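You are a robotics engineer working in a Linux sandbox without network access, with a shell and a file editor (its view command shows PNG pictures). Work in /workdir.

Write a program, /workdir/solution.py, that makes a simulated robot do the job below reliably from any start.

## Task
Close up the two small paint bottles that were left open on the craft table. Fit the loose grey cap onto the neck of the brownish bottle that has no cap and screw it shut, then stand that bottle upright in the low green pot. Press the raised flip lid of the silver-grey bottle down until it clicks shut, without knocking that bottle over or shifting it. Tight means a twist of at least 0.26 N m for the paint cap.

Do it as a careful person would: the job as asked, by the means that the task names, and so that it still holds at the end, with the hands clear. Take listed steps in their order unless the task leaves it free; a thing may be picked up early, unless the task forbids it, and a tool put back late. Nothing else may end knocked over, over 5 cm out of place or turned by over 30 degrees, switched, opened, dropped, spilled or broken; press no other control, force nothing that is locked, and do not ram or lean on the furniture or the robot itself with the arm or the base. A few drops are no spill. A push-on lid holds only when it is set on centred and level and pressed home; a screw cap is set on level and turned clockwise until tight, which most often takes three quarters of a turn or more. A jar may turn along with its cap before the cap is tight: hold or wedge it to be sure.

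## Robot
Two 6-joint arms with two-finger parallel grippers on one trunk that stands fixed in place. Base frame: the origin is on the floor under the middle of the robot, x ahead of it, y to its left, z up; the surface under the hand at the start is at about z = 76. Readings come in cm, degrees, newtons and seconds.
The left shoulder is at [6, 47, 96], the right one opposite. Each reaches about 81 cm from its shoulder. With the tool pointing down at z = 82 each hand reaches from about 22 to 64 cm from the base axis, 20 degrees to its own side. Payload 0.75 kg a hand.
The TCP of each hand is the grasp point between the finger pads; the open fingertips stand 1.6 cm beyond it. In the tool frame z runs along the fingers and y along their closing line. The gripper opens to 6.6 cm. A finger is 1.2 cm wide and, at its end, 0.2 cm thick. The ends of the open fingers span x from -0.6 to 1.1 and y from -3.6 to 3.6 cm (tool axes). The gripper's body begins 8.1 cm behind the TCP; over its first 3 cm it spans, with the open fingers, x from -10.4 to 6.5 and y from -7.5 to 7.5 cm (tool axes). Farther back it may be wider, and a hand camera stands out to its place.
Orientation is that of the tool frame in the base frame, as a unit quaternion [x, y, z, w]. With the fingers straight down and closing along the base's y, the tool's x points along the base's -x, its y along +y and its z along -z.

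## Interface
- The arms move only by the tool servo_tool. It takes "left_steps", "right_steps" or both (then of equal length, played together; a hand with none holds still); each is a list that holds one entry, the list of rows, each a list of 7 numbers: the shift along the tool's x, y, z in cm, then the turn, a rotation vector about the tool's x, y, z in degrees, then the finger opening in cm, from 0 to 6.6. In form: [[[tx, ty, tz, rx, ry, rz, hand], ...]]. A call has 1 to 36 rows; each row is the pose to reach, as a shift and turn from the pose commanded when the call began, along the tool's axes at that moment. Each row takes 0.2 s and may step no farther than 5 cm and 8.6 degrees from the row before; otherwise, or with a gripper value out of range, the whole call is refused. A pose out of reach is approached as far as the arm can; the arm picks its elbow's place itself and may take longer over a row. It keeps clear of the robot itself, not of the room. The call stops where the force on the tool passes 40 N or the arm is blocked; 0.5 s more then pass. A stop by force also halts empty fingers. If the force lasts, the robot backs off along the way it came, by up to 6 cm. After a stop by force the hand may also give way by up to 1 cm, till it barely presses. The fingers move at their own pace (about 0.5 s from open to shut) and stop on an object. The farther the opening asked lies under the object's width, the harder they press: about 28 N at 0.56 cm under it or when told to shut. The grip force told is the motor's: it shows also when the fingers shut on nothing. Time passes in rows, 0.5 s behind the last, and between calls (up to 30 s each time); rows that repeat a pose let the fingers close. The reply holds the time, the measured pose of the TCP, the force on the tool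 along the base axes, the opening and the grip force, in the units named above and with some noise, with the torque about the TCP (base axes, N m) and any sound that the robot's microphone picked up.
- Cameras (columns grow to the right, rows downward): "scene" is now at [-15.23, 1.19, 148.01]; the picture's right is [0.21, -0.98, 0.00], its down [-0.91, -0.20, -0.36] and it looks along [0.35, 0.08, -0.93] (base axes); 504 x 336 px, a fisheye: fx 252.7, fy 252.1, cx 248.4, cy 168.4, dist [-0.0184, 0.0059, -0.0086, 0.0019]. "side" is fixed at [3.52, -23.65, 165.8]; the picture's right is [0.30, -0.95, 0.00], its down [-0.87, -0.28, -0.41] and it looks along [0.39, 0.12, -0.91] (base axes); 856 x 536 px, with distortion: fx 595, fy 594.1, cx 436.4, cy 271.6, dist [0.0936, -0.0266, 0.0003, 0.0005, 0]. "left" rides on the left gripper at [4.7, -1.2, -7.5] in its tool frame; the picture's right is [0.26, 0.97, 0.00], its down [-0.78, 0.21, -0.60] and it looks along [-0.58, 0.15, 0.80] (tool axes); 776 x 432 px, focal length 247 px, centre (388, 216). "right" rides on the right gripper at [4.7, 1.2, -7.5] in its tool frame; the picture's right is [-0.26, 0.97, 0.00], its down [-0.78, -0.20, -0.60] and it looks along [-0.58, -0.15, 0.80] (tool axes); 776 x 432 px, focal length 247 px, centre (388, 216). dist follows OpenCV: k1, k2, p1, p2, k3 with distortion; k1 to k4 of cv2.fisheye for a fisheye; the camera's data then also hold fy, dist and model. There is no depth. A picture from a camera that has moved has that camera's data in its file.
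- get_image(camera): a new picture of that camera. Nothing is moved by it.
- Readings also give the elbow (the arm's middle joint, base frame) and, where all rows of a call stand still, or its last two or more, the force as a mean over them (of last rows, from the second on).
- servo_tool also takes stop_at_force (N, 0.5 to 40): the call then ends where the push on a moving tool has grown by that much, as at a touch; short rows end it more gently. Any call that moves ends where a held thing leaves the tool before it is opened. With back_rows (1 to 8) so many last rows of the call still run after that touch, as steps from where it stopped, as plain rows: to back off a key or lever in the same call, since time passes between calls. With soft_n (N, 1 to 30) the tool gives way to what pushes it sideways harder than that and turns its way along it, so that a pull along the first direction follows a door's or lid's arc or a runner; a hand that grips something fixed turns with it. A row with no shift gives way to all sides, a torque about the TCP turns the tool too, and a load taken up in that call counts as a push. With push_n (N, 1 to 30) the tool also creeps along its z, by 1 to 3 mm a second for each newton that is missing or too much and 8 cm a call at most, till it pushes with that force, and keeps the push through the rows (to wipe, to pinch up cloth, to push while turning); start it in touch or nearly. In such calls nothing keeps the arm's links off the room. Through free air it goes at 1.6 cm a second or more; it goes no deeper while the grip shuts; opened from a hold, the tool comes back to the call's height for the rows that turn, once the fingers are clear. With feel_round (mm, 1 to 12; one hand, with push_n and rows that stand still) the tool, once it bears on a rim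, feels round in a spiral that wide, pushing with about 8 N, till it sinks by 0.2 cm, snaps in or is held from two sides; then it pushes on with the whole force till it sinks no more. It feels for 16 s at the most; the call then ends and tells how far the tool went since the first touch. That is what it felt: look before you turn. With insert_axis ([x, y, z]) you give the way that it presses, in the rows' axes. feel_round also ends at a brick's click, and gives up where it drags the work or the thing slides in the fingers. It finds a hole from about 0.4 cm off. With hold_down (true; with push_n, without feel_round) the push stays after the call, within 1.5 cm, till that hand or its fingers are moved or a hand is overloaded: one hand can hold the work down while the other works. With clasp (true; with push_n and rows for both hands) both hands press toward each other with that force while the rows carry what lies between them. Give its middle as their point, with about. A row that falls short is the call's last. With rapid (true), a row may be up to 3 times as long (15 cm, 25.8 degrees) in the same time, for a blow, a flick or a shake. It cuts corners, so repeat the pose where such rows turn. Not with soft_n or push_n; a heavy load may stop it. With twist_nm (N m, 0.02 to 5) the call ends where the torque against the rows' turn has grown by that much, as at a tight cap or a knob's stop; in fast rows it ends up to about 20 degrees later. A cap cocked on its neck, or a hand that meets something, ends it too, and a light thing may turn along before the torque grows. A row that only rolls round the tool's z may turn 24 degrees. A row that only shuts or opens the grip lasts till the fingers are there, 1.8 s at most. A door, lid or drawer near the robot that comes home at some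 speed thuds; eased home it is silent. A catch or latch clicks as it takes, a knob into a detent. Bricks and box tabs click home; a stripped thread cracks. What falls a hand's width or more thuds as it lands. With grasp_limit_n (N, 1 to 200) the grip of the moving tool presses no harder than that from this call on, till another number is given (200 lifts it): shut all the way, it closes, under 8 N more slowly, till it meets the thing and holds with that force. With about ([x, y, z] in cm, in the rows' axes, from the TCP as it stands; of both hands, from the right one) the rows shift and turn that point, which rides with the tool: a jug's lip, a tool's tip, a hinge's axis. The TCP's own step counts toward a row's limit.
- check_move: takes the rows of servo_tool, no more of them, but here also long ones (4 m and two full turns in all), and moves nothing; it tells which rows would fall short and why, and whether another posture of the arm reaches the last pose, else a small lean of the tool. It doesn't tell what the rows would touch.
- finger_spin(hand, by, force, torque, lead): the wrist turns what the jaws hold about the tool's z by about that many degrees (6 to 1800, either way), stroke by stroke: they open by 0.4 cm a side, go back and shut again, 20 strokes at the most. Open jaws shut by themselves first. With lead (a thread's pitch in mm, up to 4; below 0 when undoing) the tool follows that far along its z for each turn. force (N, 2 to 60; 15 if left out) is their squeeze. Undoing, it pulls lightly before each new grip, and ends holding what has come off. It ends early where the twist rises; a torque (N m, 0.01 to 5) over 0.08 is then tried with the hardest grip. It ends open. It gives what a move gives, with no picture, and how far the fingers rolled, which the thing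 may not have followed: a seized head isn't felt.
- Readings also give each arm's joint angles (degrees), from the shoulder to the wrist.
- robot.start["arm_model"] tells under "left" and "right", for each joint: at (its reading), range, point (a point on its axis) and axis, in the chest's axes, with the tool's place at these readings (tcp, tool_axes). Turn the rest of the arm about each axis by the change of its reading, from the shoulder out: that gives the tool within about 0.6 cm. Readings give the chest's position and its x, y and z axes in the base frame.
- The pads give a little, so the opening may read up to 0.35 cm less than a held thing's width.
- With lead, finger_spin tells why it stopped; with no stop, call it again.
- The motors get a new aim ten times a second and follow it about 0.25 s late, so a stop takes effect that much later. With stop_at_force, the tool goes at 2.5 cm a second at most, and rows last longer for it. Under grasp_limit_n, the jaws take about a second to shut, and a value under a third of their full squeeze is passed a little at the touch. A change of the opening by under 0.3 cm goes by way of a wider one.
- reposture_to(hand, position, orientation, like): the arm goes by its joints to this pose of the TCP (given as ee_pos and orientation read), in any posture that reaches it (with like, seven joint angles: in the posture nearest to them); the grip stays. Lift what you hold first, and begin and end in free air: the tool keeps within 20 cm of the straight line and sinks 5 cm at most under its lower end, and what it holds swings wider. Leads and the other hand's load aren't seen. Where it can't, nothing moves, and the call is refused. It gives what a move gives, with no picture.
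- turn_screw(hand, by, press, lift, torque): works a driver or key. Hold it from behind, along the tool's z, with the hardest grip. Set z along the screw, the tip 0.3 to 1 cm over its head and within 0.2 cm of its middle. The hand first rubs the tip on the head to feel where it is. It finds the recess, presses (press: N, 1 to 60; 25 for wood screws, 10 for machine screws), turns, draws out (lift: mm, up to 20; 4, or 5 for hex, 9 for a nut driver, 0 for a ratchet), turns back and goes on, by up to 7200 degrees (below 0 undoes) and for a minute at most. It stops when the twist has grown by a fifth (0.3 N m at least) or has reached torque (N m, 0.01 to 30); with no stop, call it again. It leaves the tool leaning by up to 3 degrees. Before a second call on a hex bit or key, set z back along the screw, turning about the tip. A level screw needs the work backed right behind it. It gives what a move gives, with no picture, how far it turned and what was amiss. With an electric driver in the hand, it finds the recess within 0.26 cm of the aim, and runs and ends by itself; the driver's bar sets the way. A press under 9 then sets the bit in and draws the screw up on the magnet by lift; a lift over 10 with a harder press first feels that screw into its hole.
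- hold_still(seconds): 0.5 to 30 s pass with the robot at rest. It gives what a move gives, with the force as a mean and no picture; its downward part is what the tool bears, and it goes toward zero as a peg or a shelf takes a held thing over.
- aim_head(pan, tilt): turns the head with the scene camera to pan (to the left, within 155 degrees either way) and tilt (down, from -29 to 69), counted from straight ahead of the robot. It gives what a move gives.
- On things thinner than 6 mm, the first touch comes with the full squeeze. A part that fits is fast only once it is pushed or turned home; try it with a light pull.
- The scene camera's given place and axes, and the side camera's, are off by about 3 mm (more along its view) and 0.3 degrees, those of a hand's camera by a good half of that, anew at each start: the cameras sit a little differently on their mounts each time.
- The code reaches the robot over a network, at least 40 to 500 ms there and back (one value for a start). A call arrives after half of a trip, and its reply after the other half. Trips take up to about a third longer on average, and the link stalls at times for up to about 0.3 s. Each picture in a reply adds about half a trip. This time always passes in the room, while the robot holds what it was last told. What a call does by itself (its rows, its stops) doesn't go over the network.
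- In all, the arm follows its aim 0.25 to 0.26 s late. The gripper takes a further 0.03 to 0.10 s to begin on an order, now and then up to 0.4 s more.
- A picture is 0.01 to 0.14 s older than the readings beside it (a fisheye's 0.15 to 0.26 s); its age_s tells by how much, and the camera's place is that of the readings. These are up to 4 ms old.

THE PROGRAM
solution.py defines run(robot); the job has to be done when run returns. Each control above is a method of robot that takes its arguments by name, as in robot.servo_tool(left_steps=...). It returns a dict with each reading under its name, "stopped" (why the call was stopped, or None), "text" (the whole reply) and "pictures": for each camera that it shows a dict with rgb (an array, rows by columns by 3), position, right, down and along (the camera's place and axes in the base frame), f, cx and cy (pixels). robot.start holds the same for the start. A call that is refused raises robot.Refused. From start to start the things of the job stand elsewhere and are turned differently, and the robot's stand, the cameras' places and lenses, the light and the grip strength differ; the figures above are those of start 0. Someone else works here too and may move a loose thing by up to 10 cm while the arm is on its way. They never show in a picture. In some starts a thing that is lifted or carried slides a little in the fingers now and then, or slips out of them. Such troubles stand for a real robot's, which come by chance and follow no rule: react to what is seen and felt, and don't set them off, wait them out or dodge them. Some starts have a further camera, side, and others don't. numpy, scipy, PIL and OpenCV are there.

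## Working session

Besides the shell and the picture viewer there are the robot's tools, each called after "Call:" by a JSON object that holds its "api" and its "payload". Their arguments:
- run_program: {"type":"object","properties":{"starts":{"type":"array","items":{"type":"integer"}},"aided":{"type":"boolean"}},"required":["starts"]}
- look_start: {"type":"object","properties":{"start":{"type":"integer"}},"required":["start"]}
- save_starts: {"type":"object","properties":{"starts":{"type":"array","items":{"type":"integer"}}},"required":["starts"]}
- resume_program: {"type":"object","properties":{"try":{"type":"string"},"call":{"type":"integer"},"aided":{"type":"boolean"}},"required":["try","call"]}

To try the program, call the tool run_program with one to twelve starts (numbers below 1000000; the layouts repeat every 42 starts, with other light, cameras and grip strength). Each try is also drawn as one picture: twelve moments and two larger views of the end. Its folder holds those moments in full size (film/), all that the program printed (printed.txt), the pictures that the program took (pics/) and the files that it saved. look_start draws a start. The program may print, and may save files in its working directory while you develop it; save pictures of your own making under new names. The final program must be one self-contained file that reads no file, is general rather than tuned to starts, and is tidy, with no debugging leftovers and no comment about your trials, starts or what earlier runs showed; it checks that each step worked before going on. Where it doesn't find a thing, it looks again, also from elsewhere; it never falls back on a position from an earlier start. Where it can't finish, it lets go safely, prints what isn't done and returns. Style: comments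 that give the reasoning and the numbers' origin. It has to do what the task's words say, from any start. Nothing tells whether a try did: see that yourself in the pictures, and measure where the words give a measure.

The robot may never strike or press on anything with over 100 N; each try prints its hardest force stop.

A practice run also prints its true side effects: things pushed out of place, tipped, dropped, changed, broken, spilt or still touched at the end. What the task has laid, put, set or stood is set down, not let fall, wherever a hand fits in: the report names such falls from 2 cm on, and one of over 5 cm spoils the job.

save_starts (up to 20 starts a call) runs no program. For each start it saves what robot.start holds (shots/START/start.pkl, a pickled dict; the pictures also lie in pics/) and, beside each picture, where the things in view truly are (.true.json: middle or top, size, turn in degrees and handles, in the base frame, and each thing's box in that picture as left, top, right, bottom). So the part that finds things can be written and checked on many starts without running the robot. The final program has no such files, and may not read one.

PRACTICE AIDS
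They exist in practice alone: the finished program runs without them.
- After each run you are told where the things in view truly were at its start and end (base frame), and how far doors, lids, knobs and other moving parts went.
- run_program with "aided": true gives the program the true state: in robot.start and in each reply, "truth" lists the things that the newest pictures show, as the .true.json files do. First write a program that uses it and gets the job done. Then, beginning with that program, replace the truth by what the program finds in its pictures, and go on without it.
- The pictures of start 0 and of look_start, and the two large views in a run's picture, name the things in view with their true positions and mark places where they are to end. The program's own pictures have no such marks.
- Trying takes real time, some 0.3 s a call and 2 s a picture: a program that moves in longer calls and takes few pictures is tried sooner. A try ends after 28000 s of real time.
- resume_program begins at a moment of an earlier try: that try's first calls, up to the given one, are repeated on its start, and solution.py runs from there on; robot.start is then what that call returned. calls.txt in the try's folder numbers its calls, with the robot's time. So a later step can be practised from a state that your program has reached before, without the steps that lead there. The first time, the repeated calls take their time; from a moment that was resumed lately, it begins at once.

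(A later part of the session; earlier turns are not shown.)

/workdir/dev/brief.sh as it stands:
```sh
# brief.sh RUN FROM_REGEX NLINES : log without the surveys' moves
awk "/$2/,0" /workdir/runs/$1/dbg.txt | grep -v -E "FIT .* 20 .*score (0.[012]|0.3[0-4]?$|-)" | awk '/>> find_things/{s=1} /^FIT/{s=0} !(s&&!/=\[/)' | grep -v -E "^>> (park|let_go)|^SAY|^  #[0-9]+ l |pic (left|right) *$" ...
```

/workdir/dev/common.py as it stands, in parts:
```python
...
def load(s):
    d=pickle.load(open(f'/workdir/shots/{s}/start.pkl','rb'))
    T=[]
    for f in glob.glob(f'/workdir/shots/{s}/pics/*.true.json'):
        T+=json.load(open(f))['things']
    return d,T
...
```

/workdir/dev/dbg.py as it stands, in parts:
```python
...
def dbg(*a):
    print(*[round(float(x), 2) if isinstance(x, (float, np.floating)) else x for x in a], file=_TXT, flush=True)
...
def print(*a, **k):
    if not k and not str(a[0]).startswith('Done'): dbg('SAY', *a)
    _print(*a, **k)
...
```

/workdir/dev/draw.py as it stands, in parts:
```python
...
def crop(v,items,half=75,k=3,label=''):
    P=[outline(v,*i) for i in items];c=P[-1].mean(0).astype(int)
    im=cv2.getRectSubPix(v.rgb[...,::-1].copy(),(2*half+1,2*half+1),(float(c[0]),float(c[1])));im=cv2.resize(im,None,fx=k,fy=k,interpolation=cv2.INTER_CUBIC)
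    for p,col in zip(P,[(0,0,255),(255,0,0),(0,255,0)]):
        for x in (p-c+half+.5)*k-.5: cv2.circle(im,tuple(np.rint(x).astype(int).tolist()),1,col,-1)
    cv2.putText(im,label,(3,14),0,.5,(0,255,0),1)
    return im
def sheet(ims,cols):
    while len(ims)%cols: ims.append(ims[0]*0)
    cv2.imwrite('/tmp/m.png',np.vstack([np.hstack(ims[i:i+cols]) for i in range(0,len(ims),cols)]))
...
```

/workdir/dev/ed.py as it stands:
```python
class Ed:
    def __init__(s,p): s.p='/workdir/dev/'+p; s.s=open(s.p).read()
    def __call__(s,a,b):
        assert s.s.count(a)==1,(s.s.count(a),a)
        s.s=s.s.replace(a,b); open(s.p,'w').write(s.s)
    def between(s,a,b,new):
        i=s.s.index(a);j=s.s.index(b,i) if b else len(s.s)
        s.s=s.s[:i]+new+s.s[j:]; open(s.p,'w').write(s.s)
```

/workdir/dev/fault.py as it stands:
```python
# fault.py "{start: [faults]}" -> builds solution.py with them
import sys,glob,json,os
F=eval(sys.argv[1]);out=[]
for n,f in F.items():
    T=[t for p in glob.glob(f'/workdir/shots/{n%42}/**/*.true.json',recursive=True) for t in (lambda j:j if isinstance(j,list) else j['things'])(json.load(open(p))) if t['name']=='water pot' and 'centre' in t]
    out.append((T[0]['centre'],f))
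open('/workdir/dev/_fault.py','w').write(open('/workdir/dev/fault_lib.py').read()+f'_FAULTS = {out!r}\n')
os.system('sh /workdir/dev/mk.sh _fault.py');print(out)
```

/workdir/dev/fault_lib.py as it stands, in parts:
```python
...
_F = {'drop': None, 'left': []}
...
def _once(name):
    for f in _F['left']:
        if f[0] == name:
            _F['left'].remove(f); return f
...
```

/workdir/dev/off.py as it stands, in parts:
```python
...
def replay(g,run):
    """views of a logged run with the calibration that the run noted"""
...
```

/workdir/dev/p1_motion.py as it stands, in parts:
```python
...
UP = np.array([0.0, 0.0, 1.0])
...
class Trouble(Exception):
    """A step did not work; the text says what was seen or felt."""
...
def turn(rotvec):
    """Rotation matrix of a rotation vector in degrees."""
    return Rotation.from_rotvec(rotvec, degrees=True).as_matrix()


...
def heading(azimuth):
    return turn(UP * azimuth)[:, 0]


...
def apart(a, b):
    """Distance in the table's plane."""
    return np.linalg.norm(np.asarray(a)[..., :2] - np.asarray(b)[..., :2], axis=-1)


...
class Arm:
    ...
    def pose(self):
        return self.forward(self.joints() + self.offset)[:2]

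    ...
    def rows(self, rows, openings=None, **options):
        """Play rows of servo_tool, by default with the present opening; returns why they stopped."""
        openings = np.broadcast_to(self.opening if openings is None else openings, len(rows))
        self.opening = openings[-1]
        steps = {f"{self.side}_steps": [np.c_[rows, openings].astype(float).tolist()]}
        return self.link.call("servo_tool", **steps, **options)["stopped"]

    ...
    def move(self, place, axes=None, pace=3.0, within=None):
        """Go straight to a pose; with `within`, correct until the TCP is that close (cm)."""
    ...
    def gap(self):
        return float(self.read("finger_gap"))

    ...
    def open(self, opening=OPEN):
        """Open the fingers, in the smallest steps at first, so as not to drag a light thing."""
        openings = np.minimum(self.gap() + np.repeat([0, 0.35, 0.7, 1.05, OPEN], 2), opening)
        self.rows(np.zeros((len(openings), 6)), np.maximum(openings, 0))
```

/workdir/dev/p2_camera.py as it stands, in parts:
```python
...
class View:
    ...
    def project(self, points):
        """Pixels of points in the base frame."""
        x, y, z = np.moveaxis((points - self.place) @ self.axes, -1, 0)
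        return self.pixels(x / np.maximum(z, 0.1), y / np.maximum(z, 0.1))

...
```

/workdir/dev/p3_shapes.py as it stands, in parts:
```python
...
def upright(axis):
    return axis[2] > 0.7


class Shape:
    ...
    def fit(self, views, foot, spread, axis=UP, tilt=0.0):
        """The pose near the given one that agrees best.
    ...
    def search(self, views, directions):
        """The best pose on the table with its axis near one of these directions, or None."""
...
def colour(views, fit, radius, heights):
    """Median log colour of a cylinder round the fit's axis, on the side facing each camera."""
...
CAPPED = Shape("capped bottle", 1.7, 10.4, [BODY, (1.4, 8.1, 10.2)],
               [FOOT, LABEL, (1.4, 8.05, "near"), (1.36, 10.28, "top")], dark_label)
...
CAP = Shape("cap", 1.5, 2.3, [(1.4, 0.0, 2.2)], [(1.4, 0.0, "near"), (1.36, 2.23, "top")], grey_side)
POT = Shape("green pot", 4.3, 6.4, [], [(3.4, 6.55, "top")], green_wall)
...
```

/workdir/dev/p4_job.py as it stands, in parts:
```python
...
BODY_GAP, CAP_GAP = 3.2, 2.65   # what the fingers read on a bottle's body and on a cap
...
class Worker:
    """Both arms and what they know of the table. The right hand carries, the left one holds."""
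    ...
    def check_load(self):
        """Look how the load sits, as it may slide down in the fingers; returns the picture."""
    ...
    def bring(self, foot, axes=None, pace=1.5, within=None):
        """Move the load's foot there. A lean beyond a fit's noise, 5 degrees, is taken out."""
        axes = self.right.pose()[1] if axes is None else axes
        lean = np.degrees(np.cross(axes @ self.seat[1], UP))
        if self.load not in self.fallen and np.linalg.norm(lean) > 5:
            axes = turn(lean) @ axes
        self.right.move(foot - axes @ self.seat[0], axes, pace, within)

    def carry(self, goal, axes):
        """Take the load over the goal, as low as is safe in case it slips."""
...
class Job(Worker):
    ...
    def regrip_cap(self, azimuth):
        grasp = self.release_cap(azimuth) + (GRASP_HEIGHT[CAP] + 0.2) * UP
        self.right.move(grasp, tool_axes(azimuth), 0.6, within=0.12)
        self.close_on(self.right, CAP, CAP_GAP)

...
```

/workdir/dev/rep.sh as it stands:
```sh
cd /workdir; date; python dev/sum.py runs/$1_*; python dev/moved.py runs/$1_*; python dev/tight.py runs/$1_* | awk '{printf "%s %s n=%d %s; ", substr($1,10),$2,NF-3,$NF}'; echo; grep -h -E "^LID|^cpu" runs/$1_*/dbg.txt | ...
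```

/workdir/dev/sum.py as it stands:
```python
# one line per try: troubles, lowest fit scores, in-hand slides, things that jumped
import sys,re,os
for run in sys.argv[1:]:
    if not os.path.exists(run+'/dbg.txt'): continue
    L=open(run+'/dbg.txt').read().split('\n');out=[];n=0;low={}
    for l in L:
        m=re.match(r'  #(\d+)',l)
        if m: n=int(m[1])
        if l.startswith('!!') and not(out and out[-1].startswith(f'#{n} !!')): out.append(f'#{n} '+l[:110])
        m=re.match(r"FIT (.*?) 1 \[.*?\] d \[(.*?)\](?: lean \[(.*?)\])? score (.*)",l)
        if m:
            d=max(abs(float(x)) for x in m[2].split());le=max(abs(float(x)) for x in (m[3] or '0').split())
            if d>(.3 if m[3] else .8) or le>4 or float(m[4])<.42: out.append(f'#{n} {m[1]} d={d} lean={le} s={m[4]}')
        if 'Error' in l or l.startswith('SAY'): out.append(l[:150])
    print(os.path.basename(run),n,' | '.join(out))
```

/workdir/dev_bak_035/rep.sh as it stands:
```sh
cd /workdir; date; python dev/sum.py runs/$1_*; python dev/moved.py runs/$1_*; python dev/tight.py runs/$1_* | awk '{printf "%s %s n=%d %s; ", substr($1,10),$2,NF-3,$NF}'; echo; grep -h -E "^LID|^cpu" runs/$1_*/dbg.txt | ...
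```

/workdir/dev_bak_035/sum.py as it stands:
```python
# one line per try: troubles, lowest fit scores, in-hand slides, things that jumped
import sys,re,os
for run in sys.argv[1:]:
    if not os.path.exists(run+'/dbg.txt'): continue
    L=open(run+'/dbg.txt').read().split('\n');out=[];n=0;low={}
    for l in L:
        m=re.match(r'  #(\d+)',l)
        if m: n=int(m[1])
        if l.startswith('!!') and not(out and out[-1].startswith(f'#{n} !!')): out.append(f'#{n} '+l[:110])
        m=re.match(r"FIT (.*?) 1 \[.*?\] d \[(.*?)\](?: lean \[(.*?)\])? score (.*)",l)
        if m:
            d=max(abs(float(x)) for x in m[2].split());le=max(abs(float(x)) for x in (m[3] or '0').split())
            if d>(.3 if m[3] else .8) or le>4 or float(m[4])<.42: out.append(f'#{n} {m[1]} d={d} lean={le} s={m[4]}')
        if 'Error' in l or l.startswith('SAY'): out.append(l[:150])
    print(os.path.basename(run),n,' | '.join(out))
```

```bash
cd /workdir && cat > /tmp/e.py <<'EOF'
import sys
sys.path.insert(0,'/workdir/dev')
from ed import Ed
e=Ed('p4_job.py')
e('''        right.move(over, pace=1.5)
        self.check_load()
''','''        right.move(over, pace=1.5)
''')
e.between("    def bring(self","    def carry(",'''    def bring(self, foot, axes=None, pace=1.5, within=None):
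        """Move the load's foot there, and right a load that leans by more than a fit's 5 mm."""
        axes = self.right.pose()[1] if axes is None else axes
        lean = np.cross(axes @ self.seat[1], UP)
        if self.load not in self.fallen and np.linalg.norm(lean) * self.load.height > 0.5:
            axes = turn(np.degrees(lean)) @ axes
        self.right.move(foot - axes @ self.seat[0], axes, pace, within)

''')
e('''            self.regrip_cap(first)
            if right.gap() > CAP_GAP + 0.05:    # a pad lies on the lid's tab, 1 mm proud
                self.regrip_cap(first - 55)
''','''            self.regrip_cap(first)
''')
e('''        for _ in range(12):
            stroke''','''        for _ in range(12):
            if right.gap() > CAP_GAP + 0.05:    # a pad lies on that lid's tab, 1 mm proud
                self.regrip_cap(first - 55)
            stroke''')
e=Ed('fault_lib.py')
e("_init = Job.__init__",'''_cp = cap_pose
def cap_pose(views, fit):
    foot, axis = _cp(views, fit); dbg('CAPPOSE', foot, axis)
    if ('invert',) in _F['left']:
        if upright(-axis): _once('invert')
        else: return foot + CAP.height * axis, -axis
    return foot, axis
_pd = Worker.put_down
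def _pd2(s, foot, *a, **k):
    if s.load is CAPPED and apart(foot, s.at[POT]) < 1 and _once('drop in pot'):
        s.right.rows(np.zeros((5, 6)), 6.0); s.load = None
        raise Trouble('test: dropped')
    return _pd(s, foot, *a, **k)
Worker.put_down = _pd2
_init = Job.__init__''')
EOF
python /tmp/e.py && cat dev/tight.py && python dev/fault.py "{37:[('drop capped bottle',0.2,[35,0,0],-5)],38:[('invert',)],5:[('drop in pot',),('moved','POT',[5,3]),('moved','CAP',[2,-1])], 36:[('drop brown bottle',0.5,[0,35,0],0)]}"
```

```text
import sys,re
sys.path.insert(0,'/workdir/dev')
from common import *
def yaws(T):
    b=[t for t in T if t['name']=='stone taupe paint bottle']
    if not b: return None
    c=[t for t in T if t['name']=='paint cap' and np.hypot(*(np.array(t['centre'])-b[0]['centre'])[:2])<1]
    return (c[0]['yaw'],b[0]['yaw']) if c else None
for run in sys.argv[1:]:
    run=os.path.basename(run);tag='';out=[];on=False;y0=None;idle=[]
    for name,kw,r in log(run)[1:]:
        if name=='note':
            if kw=='tag': tag=r
            continue
        y=yaws(r.get('truth') or [])
        if 'feel_round' in kw: y0=y
        if tag in('screw_cap','tighten') and 't' in r:
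            if r['stopped']: on=True
            if on and r['right_finger_gap']<3:
                out.append(f"{r['right_wrist_torque'][2]:.2f}"[1:]+(f"/{(y0[0]-y0[1]-y[0]+y[1]-180)%360+180:.0f}/{(y0[1]-y[1]+180)%360-180:.0f}" if y else ''));G=r['left_gripper_force'],r['right_gripper_force']
    print(run,G,' '.join(out))
[([40.8, -30.8, 79.2], [('drop capped bottle', 0.2, [35, 0, 0], -5)]), ([41.1, -37.8, 79.2], [('invert',)]), ([42.6, -42.3, 79.2], [('drop in pot',), ('moved', 'POT', [5, 3]), ('moved', 'CAP', [2, -1])]), ([39.4, -34.5, 79.2], [('drop brown bottle', 0.5, [0, 35, 0], 0)])]
```

Call:
{"api": "run_program", "payload": {"starts": [5,36,37,38], "aided": true}}

```text
start 5: the program ran to its end; ended at 672 s after 346 calls; force stops 0; side effects: none; picture: runs/036_start5/film.png
truly, at the start (base frame, cm): stone taupe paint bottle middle [45.7, -6.4, 80.7], turned 168.0 degrees; water pot top [42.6, -42.3, 76.4], turned -62.0 degrees; silver bottle flip lid middle [48.2, 3.6, 87.2], turned to 70.0 degrees (shut 0.0, open 150.0); stone taupe bottle flip lid middle [47.0, -22.0, 78.0], turned to -0.0 degrees (shut 0.0, open 150.0); paint cap middle [47.0, -22.0, 76.8], turned 180.0 degrees; paint cap middle [47.0, 4.0, 84.9], turned 180.0 degrees; water pot middle [42.6, -42.3, 79.2], turned -62.0 degrees; silver paint bottle middle [47.0, 4.0, 80.7], turned -180.0 degrees; flat paintbrush middle [57.9, -14.7, 77.2], turned 0.0 degrees; clay heart middle [64.4, -6.6, 77.4], turned 180.0 degrees; clay flower middle [69.9, -16.9, 78.9], turned -180.0 degrees; red paint dish middle [45.0, -58.0, 77.3], turned 180.0 degrees; blank canvas middle [63.0, -51.0, 76.8], turned -92.0 degrees
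truly, at the end (base frame, cm): stone taupe paint bottle middle [42.5, -42.3, 81.1], turned 163.0 degrees; water pot top [42.6, -42.3, 76.4], turned -62.0 degrees; silver bottle flip lid middle [47.2, 4.1, 86.0], turned to -0.0 degrees (shut 0.0, open 150.0); stone taupe bottle flip lid middle [42.5, -42.3, 86.4], turned to -0.0 degrees (shut 0.0, open 150.0); paint cap middle [42.5, -42.3, 85.3], turned 126.0 degrees; water pot middle [42.6, -42.3, 79.2], turned -62.0 degrees; paint cap middle [47.2, 4.1, 84.9], turned -179.0 degrees; red paint dish middle [45.0, -58.0, 77.3], turned 180.0 degrees; silver paint bottle middle [47.2, 4.1, 80.7], turned -179.0 degrees; fine paintbrush middle [33.0, -68.3, 76.4], turned -89.0 degrees; blue paint dish middle [45.0, -66.5, 77.3], turned 180.0 degrees; wide paintbrush middle [37.0, -68.3, 76.4], turned -89.0 degrees; blank canvas middle [63.0, -51.0, 76.8], turned -92.0 degrees; flat paintbrush middle [57.9, -14.7, 77.2], turned 0.0 degrees; tea biscuit middle [67.4, 23.8, 79.2], turned 177.0 degrees; tea biscuit middle [68.1, 22.3, 79.0], turned 177.0 degrees
truly, parts that move: silver bottle flip lid turns from 0 (shut) to 150 (open) degrees: 70 at the start, -0 to 70 on the way, -0 at the end; stone taupe bottle flip lid turns from 0 (shut) to 150 (open) degrees: -0 at the start, -0 to -0 on the way, -0 at the end; raw sienna bottle flip lid turns from 0 (shut) to 150 (open) degrees: 0 at the start, 0 to 0 on the way, 0 at the end; snow white bottle flip lid turns from 0 (shut) to 150 (open) degrees: -0 at the start, -0 to -0 on the way, -0 at the end; ivory bottle flip lid turns from 0 (shut) to 150 (open) degrees: -0 at the start, -0 to -0 on the way, -0 at the end
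Trouble: stopped in row 9 (right hand): the held thing left the tool; the commanded pose is now the measured one
Trouble: the cap is not to be found
Trouble: test: dropped
Done: screwing the cap on the brown bottle
Done: standing that bottle in the green pot
Done: shutting the silver bottle's flip lid

start 36: the program ran to its end; ended at 571 s after 272 calls; force stops 0; side effects: none; picture: runs/036_start36/film.png
truly, at the start (base frame, cm): stone taupe paint bottle middle [44.9, -5.8, 80.7], turned -101.0 degrees; water pot top [39.4, -34.5, 76.4], turned -16.0 degrees; silver bottle flip lid middle [48.2, 3.6, 87.2], turned to 70.0 degrees (shut 0.0, open 150.0); paint cap middle [47.0, 4.0, 84.9], turned 180.0 degrees; silver paint bottle middle [47.0, 4.0, 80.7], turned 180.0 degrees; stone taupe bottle flip lid middle [47.0, -22.0, 78.0], turned to -0.0 degrees (shut 0.0, open 150.0); water pot middle [39.4, -34.5, 79.2], turned -16.0 degrees; paint cap middle [47.0, -22.0, 76.8], turned 180.0 degrees; flat paintbrush middle [57.8, -14.7, 77.2], turned 0.0 degrees; clay heart middle [64.4, -6.6, 77.4], turned 180.0 degrees; tea biscuit middle [67.5, 23.8, 79.2], turned 177.0 degrees; tea biscuit middle [68.2, 22.2, 79.0], turned 177.0 degrees; grape middle [70.4, 18.3, 79.9], turned 180.0 degrees; grape middle [71.7, 16.6, 80.7], turned 180.0 degrees; grape middle [71.4, 19.9, 80.6], turned 180.0 degrees; grape middle [72.5, 19.2, 82.2], turned 180.0 degrees
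truly, at the end (base frame, cm): stone taupe paint bottle middle [39.6, -34.4, 81.1], turned -101.0 degrees; water pot top [39.4, -34.5, 76.4], turned -16.0 degrees; silver bottle flip lid middle [47.0, 3.9, 86.0], turned to -0.0 degrees (shut 0.0, open 150.0); stone taupe bottle flip lid middle [39.6, -34.4, 86.4], turned to -0.0 degrees (shut 0.0, open 150.0); paint cap middle [39.6, -34.4, 85.3], turned 135.0 degrees; water pot middle [39.4, -34.5, 79.2], turned -16.0 degrees; paint cap middle [47.0, 3.9, 84.9], turned 180.0 degrees; red paint dish middle [45.0, -58.0, 77.3], turned 180.0 degrees; silver paint bottle middle [47.0, 3.9, 80.7], turned 180.0 degrees; fine paintbrush middle [33.0, -68.3, 76.4], turned -89.0 degrees; blue paint dish middle [45.0, -66.5, 77.3], turned 180.0 degrees; wide paintbrush middle [37.0, -68.3, 76.4], turned -89.0 degrees; blank canvas middle [63.0, -51.0, 76.8], turned -92.0 degrees; flat paintbrush middle [57.8, -14.7, 77.2], turned 0.0 degrees; tea biscuit middle [68.2, 22.2, 79.0], turned 177.0 degrees; yellow paint dish middle [45.0, -75.0, 77.3], turned 180.0 degrees
truly, parts that move: silver bottle flip lid turns from 0 (shut) to 150 (open) degrees: 70 at the start, -0 to 70 on the way, -0 at the end; stone taupe bottle flip lid turns from 0 (shut) to 150 (open) degrees: -0 at the start, -0 to 0.3 on the way, -0 at the end; raw sienna bottle flip lid turns from 0 (shut) to 150 (open) degrees: 0 at the start, 0 to 0 on the way, 0 at the end; snow white bottle flip lid turns from 0 (shut) to 150 (open) degrees: -0 at the start, -0 to -0 on the way, -0 at the end; ivory bottle flip lid turns from 0 (shut) to 150 (open) degrees: -0 at the start, -0 to -0 on the way, -0 at the end
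Trouble: test: dropped
Done: screwing the cap on the brown bottle
Done: standing that bottle in the green pot
Done: shutting the silver bottle's flip lid

start 37: the program ran to its end; ended at 1100 s after 486 calls; force stops 0; side effects: none; picture: runs/036_start37/film.png
truly, at the start (base frame, cm): stone taupe paint bottle middle [48.8, -7.7, 80.7], turned -14.0 degrees; water pot top [40.8, -30.8, 76.4], turned -33.0 degrees; silver bottle flip lid middle [53.2, 3.6, 87.2], turned to 70.0 degrees (shut 0.0, open 150.0); paint cap middle [52.0, 4.0, 84.9], turned 180.0 degrees; silver paint bottle middle [52.0, 4.0, 80.7], turned 180.0 degrees; water pot middle [40.8, -30.8, 79.2], turned -33.0 degrees; stone taupe bottle flip lid middle [52.0, -22.0, 78.0], turned to -0.0 degrees (shut 0.0, open 150.0); paint cap middle [52.0, -22.0, 76.8], turned 180.0 degrees; flat paintbrush middle [62.8, -14.7, 77.2], turned 0.0 degrees; right table drawer middle [47.9, -29.0, 65.3], slid to 0.0 (shut 0.0, open 33.0)
truly, at the end (base frame, cm): stone taupe paint bottle middle [40.7, -30.7, 81.1], turned 131.0 degrees; water pot top [40.8, -30.8, 76.4], turned -33.0 degrees; silver bottle flip lid middle [51.9, 3.9, 86.0], turned to -0.0 degrees (shut 0.0, open 150.0); stone taupe bottle flip lid middle [40.7, -30.8, 86.4], turned to -0.0 degrees (shut 0.0, open 150.0); paint cap middle [40.7, -30.7, 85.3], turned -75.0 degrees; water pot middle [40.8, -30.8, 79.2], turned -33.0 degrees; paint cap middle [51.9, 3.9, 84.9], turned 180.0 degrees; red paint dish middle [50.0, -58.0, 77.3], turned 180.0 degrees; silver paint bottle middle [51.9, 3.9, 80.7], turned 180.0 degrees; fine paintbrush middle [38.0, -68.3, 76.4], turned -89.0 degrees; right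 table drawer middle [47.9, -29.0, 65.3], slid to 0.0 (shut 0.0, open 33.0); wide paintbrush middle [42.0, -68.3, 76.4], turned -89.0 degrees; blue paint dish middle [50.0, -66.5, 77.3], turned 180.0 degrees; left table drawer middle [48.0, 43.0, 65.3], slid to 0.0 (shut 0.0, open 33.0); blank canvas middle [68.0, -51.0, 76.8], turned -92.0 degrees; flat paintbrush middle [62.8, -14.7, 77.2], turned 0.0 degrees
truly, parts that move: silver bottle flip lid turns from 0 (shut) to 150 (open) degrees: 70 at the start, -0 to 70 on the way, -0 at the end; stone taupe bottle flip lid turns from 0 (shut) to 150 (open) degrees: -0 at the start, -0 to 0.2 on the way, -0 at the end; right table drawer slides from 0 (shut) to 330 (open) mm: 0 at the start, 0 to 0 on the way, 0 at the end; left table drawer slides from 0 (shut) to 330 (open) mm: 0 at the start, 0 to 0 on the way, 0 at the end; raw sienna bottle flip lid turns from 0 (shut) to 150 (open) degrees: 0 at the start, 0 to 0 on the way, 0 at the end
Trouble: test: dropped
Done: screwing the cap on the brown bottle
Done: standing that bottle in the green pot
Done: shutting the silver bottle's flip lid

start 38: the program ran to its end; ended at 1271 s after 603 calls; force stops 0; side effects: none; picture: runs/036_start38/film.png
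truly, at the start (base frame, cm): stone taupe paint bottle middle [46.2, -6.4, 80.7], turned 165.0 degrees; water pot top [41.1, -37.8, 76.4], turned 43.0 degrees; silver bottle flip lid middle [48.2, 3.6, 87.2], turned to 70.0 degrees (shut 0.0, open 150.0); paint cap middle [47.0, 4.0, 84.9], turned 180.0 degrees; silver paint bottle middle [47.0, 4.0, 80.7], turned -180.0 degrees; stone taupe bottle flip lid middle [47.0, -22.0, 78.0], turned to -0.0 degrees (shut 0.0, open 150.0); water pot middle [41.1, -37.8, 79.2], turned 43.0 degrees; paint cap middle [47.0, -22.0, 76.8], turned 180.0 degrees; flat paintbrush middle [57.9, -14.7, 77.2], turned 0.0 degrees; clay heart middle [64.4, -6.6, 77.4], turned 180.0 degrees; clay flower middle [69.9, -16.9, 78.9], turned -180.0 degrees; tea biscuit middle [68.1, 22.3, 79.0], turned 177.0 degrees; grape middle [70.4, 18.3, 79.9], turned -180.0 degrees; tea biscuit middle [67.4, 23.8, 79.2], turned 177.0 degrees; grape middle [71.7, 16.7, 80.7], turned -180.0 degrees; red paint dish middle [45.0, -58.0, 77.3], turned 180.0 degrees
truly, at the end (base frame, cm): stone taupe paint bottle middle [41.2, -37.8, 81.1], turned 165.0 degrees; water pot top [41.1, -37.8, 76.4], turned 43.0 degrees; silver bottle flip lid middle [47.1, 4.1, 86.0], turned to -0.0 degrees (shut 0.0, open 150.0); stone taupe bottle flip lid middle [41.2, -37.8, 86.4], turned to -0.0 degrees (shut 0.0, open 150.0); paint cap middle [41.2, -37.8, 85.3], turned 64.0 degrees; water pot middle [41.1, -37.8, 79.2], turned 43.0 degrees; paint cap middle [47.1, 4.1, 84.9], turned -179.0 degrees; red paint dish middle [45.0, -58.0, 77.3], turned 180.0 degrees; silver paint bottle middle [47.1, 4.1, 80.7], turned -179.0 degrees; fine paintbrush middle [33.0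, -68.3, 76.4], turned -89.0 degrees; blue paint dish middle [45.0, -66.5, 77.3], turned 180.0 degrees; wide paintbrush middle [37.0, -68.3, 76.4], turned -89.0 degrees; blank canvas middle [63.0, -51.0, 76.8], turned -92.0 degrees; flat paintbrush middle [57.9, -14.7, 77.2], turned 0.0 degrees; tea biscuit middle [68.1, 22.3, 79.0], turned 177.0 degrees; yellow paint dish middle [45.0, -75.0, 77.3], turned 180.0 degrees
truly, parts that move: silver bottle flip lid turns from 0 (shut) to 150 (open) degrees: 70 at the start, -0 to 70 on the way, -0 at the end; stone taupe bottle flip lid turns from 0 (shut) to 150 (open) degrees: -0 at the start, -0 to 0.4 on the way, -0 at the end; ivory bottle flip lid turns from 0 (shut) to 150 (open) degrees: -0 at the start, -0 to -0 on the way, -0 at the end; golden yellow bottle flip lid turns from 0 (shut) to 150 (open) degrees: 0 at the start, 0 to 0 on the way, 0 at the end; raw sienna bottle flip lid turns from 0 (shut) to 150 (open) degrees: 0 at the start, 0 to 0 on the way, 0 at the end; snow white bottle flip lid turns from 0 (shut) to 150 (open) degrees: -0 at the start, -0 to -0 on the way, -0 at the end
Trouble: what has fallen does not get upright
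Done: screwing the cap on the brown bottle
Done: standing that bottle in the green pot
Done: shutting the silver bottle's flip lid
```

```bash
cd /workdir && sed -i "s/if 'feel_round' in kw: y0=y/if 'push_n' in kw and tag=='set_cap_on': y0=y or y0/" dev/tight.py; sh dev/rep.sh 036 | cut -c1-600; echo; sed 's/q6 [-0-9.]* //; s/Tz [-0-9.]* //' runs/036_start5/dbg.txt | grep -B16 -A7 "held thing left" | head -27 | cut -c1-230; grep -E "^FIT (cap|capped bottle|brown bottle) 20.*score 0.([4-9]|3[5-9])|find_things|SAY" runs/036_start5/dbg.txt | cut -c1-150
```

```text
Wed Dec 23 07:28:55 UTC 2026
036_start36 272 #57 !! carry test: dropped | SAY Trouble: test: dropped
036_start37 486 #55 brown bottle d=1.68 lean=0.22 s=0.75 | #166 !! carry test: dropped | SAY Trouble: test: dropped | #258 cap d=0.12 lean=57.26 s=0.71 | #260 cap d=0.1 lean=57.29 s=0.76 | #320 capped bottle d=0.15 lean=42.31 s=0.46 | #322 capped bottle d=0.2 lean=42.73 s=0.51 | #376 capped bottle d=0.25 lean=44.74 s=0.69 | #378 capped bottle d=0.06 lean=44.69 s=0.75
036_start38 603 #45 cap d=0.12 lean=6.14 s=0.71 | #48 cap d=0.17 lean=6.49 s=0.74 | #104 cap d=0.21 lean=8.35 s=0.68 | #164 cap d=0.18 lean=41.83 s=0.7 | #166 cap d=0.08 lean=41.58 s=0.71 | #228 cap d=0.06 lean=4.96 s=0.88 | #230 cap d=0.11 lean=9.14 s=0.77 | #288 !! cap_bottle what has fallen does not get upright | SAY Trouble: what has fallen does not get upright | #335 cap d=0.23 lean=47.83 s=0.64 | #337 cap d=0.03 lean=48.3 s=0.69 | #449 cap d=0.18 lean=5.71 s=0.84 | #570 capped bottle d=0.51 lean=0.58 s=0.72
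036_start5 346 #162 !! carry stopped in row 9 (right hand): the held thing left the tool; the commanded pose is now the measured o | SAY Trouble: stopped in row 9 (right hand): the held thing left the tool; the commanded pose is now the measured one | #208 !! find_things the cap is not to be found | SAY Trouble: the cap is not to be found | #267 !! put_down test: dropped | SAY Trouble: test: dropped | #315 capped bottle d=0.34 lean=0.75 s=0.69
036_start36 #57 brown [39.1 -7.5 83.8]->[36.2 -7.5 80.7]
036_start37 #166 brown [36.8 -9.7 85.1]->[ 36.8 -13.9  77.7] | #166 cap [ 36.8 -12.1  88.5]->[ 36.7 -18.1  77.7] | #272 brown [ 39.5 -10.8  81.8]->[42.4 -7.8 77.7] | #272 cap [ 38.6 -11.8  77.9]->[ 39.5 -10.8  77.7]
036_start38 #122 cap [ 38.2 -21.8  76.8]->[ 36.7 -22.1  77.4]
036_start5 #267 brown [ 42.5 -42.3  88.2]->[ 42.5 -42.3  81.1] | #267 cap [ 42.5 -42.3  92.4]->[ 42.5 -42.3  85.3]
36 (32.0, n=4 .50/353/-1; 37 (32.9, n=6 .45/351/9; 38 (31.6, n=5 .50/352/0; 5 (33.3, n=5 .54/354/0; 
LID 342 72 LID 342 0 cpu 39.96 LID 342 72 LID 342 6 cpu 276.94 LID 342 72 LID 342 0 cpu 166.19 LID 342 66 LID 342 0 cpu 89.34 

  #151 l p [33.71, -9.78, 82.3] F [-1.2, 2.8, 0.2] g 6.58 0.2    cap=[[35.8,-9.2,84.9],132.0,0]
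  #152 l p [31.38, -5.4, 82.92] F [3.1, -8.3, -6.1] g 6.58 0.0    
  #153 l p [29.7, -1.72, 87.35] F [-0.3, -2.6, -5.7] g 6.58 0.1    
  #154 l p [30.4, -1.81, 95.28] F [3.6, -7.7, -0.2] g 6.58 0.2    
  #155 l p [30.37, 25.17, 100.8] F [3.5, -2.2, 2.9] g 6.58 0.1    
>> stand_in_pot
>> pick capped bottle 
  #156 r p [36.3, -9.54, 92.15] F [2.7, 3.2, 0.7] g 6.55 0.0    
  #157 pic right 
FIT capped bottle 1 [35.85 -8.58 76.19] d [-0.12 -0.03  0.12] score 0.7
  #158 r p [36.19, -9.29, 90.19] F [-4.0, -4.5, -1.5] g 6.55 0.1    
  #159 pic right 
FIT capped bottle 1 [35.84 -8.56 76.17] d [-0.    0.02 -0.02] score 0.7
  #160 r p [36.15, -9.25, 86.08] F [-2.9, -4.3, -0.1] g 6.55 0.0    
  #161 r p [36.17, -9.26, 86.08] F [1.1, 1.8, 1.6] g 2.64 33.2    
>> carry  
  #162 r p [36.21, -9.35, 94.01] F [5.0, 6.3, 4.0] g 0.0 24.5  ): the held thing left the tool; the commanded pose is now the measured   brown=[[36.1,-9.3,80.7],163.0,0] cap=[[36.1,-9.3,84.9],126.0,0]
!! carry stopped in row 9 (right hand): the held thing left the tool; the commanded pose is now the measured one
!! stand_in_pot stopped in row 9 (right hand): the held thing left the tool; the commanded pose is now the measured one
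SAY Trouble: stopped in row 9 (right hand): the held thing left the tool; the commanded pose is now the measured one
>> let_go
>> park right
  #163 r p [36.17, -9.3, 93.97] F [4.2, 6.7, 2.6] g 6.61 0.0    
  #164 r p [32.04, -39.03, 98.05] F [4.2, 1.5, 2.8] g 6.61 0.1    
>> park left
  #165 l p [30.45, 25.2, 100.1] F [-3.2, 2.8, -6.7] g 6.58 0.0    
>> find_things
>> find_things
FIT brown bottle 20 [45.75 -5.81 76.12] d [0.15 0.19 0.12] score 0.58
FIT brown bottle 20 [46.9   4.58 76.11] d [0.1  0.18 0.11] score 0.43
FIT cap 20 [ 47.19 -21.38  76.26] d [-0.01 -0.18  0.26] score 0.66
SAY Trouble: stopped in row 9 (right hand): the held thing left the tool; the commanded pose is now the measured one
>> find_things
FIT capped bottle 20 [36.15 -8.76 76.16] d [-0.25  0.04  0.16] score 0.62
FIT capped bottle 20 [46.78  4.52 75.67] d [-0.02  0.12 -0.33] score 0.41
!! find_things the cap is not to be found
SAY Trouble: the cap is not to be found
>> find_things
FIT capped bottle 20 [36.14 -8.74 76.16] d [0.14 0.06 0.16] score 0.62
FIT capped bottle 20 [46.86  4.58 75.56] d [ 0.06  0.18 -0.44] score 0.44
SAY Trouble: test: dropped
>> find_things
FIT capped bottle 20 [46.84  4.58 75.55] d [ 0.04  0.18 -0.45] score 0.43
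FIT capped bottle 20 [ 42.85 -41.69  76.65] d [ 0.05 -0.09  0.65] score 0.45
```

```bash
cd /workdir && grep -E "^FIT (cap|capped bottle|brown bottle) 20.*score 0.([4-9]|3[5-9])|>> find_things|>> turn_up" runs/036_start37/dbg.txt | cut -c1-150 | tail -n +5; python - <<'EOF'
import re
last=''
for l in open('/workdir/runs/036_start38/dbg.txt'):
    m=re.search(r' cap=(\S+)',l)
    if m: last=m[1]
    if l.startswith('CAPPOSE'): print(l.strip(),last)
EOF
python - <<'EOF'
import sys
sys.path.insert(0,'/workdir/dev')
from draw import *
arms,V=replay(g,'036_start37')
vs=[v for n,v in V.items() if n>166][:20]
f=CAPPED.fit(vs,np.array([36.6,-8.9,77.8]),.4,heading(-90),4);print(f,colour(vs,f,1.7,[4,5,6,6.7]),colour(vs,f,1.6,[7.5]))
sheet([crop(v,[(CAPPED,f.foot,f.axis)],70,2,str(v.n)) for v in vs if v.free[tuple(np.clip(v.project(f.foot+5*f.axis)[::-1].astype(int),0,[431,775]))]][:8],4)
EOF
```

```text
>> find_things
FIT capped bottle 20 [51.6   4.5  75.71] d [ 0.    0.1  -0.29] score 0.45
FIT capped bottle 20 [36.69 -8.94 77.9 ] d [-0.66 -0.11  0.2 ] lean [ -0.05 -57.3 ] score 0.64
FIT cap 20 [ 36.69 -17.    77.9 ] d [ 0.01 -0.15  0.4 ] lean [  0.16 -57.3 ] score 0.6
FIT cap 20 [ 36.63 -11.18  77.78] d [-0.29  0.37  0.28] lean [-5.25 57.05] score 0.36
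FIT cap 20 [ 36.91 -14.22  78.18] d [-0.01  0.23  0.68] lean [ -3.14 -57.11] score 0.37
FIT capped bottle 20 [51.62  4.53 75.66] d [ 0.02  0.13 -0.34] score 0.45
FIT capped bottle 20 [36.64 -8.91 77.92] d [ 0.79 -0.08  0.22] lean [  0.32 -57.29] score 0.65
FIT cap 20 [ 36.68 -16.96  77.9 ] d [ 0.01 -0.1   0.4 ] lean [  0.54 -57.29] score 0.6
FIT cap 20 [ 36.92 -11.19  78.05] d [0.   0.36 0.55] lean [-3.92 57.13] score 0.36
>> turn_up cap
>> find_things
FIT capped bottle 20 [51.57  4.5  75.7 ] d [-0.03  0.1  -0.3 ] score 0.46
FIT capped bottle 20 [45.41 -3.89 78.09] d [-0.07 -0.15  0.39] lean [-38.75 -42.19] score 0.62
FIT capped bottle 20 [40.18 -9.61 77.95] d [-0.34 -0.14  0.25] lean [38.76 42.18] score 0.44
>> turn_up capped bottle
>> find_things
FIT capped bottle 20 [51.6   4.49 75.77] d [-0.    0.09 -0.23] score 0.45
FIT capped bottle 20 [ 37.11 -10.15  77.93] d [-0.3  -0.29  0.23] lean [-44.79  35.73] score 0.62
FIT capped bottle 20 [31.05 -5.32 77.96] d [0.05 0.42 0.26] lean [ 44.8  -35.71] score 0.4
>> turn_up capped bottle
>> find_things
FIT capped bottle 20 [35.25 -8.69 76.26] d [0.05 0.11 0.26] score 0.63
FIT capped bottle 20 [51.58  4.53 75.73] d [-0.02  0.13 -0.27] score 0.44
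CAPPOSE [ 46.42 -21.93  76.11] [0. 0. 1.] [[47.0,-22.0,76.8],180.0,0]
CAPPOSE [ 37.61 -21.72  76.11] [0. 0. 1.] [[38.2,-21.8,76.8],98.0,0]
CAPPOSE [ 36.68 -21.44  77.45] [-0.7  -0.72  0.  ] [[36.7,-22.1,77.4],136.0,90]
CAPPOSE [ 35.93 -22.16  78.38] [-0. -0. -1.] [[36.5,-22.2,77.4],171.0,180]
CAPPOSE [ 35.07 -22.62  77.35] [0.82 0.57 0.05] [[36.4,-22.2,77.4],123.0,90]
CAPPOSE [ 35.12 -22.59  77.4 ] [0.82 0.57 0.03] [[36.4,-22.2,77.4],123.0,90]
CAPPOSE [ 36.2  -22.19  76.12] [0. 0. 1.] [[36.8,-22.2,76.8],120.0,0]
Fit(foot=array([36.67, -8.94, 77.91]), axis=array([ 0., -1.,  0.]), score=np.float64(0.6386270939776424)) [4.81 4.68 4.55] [5.1 5.  4.9]
```

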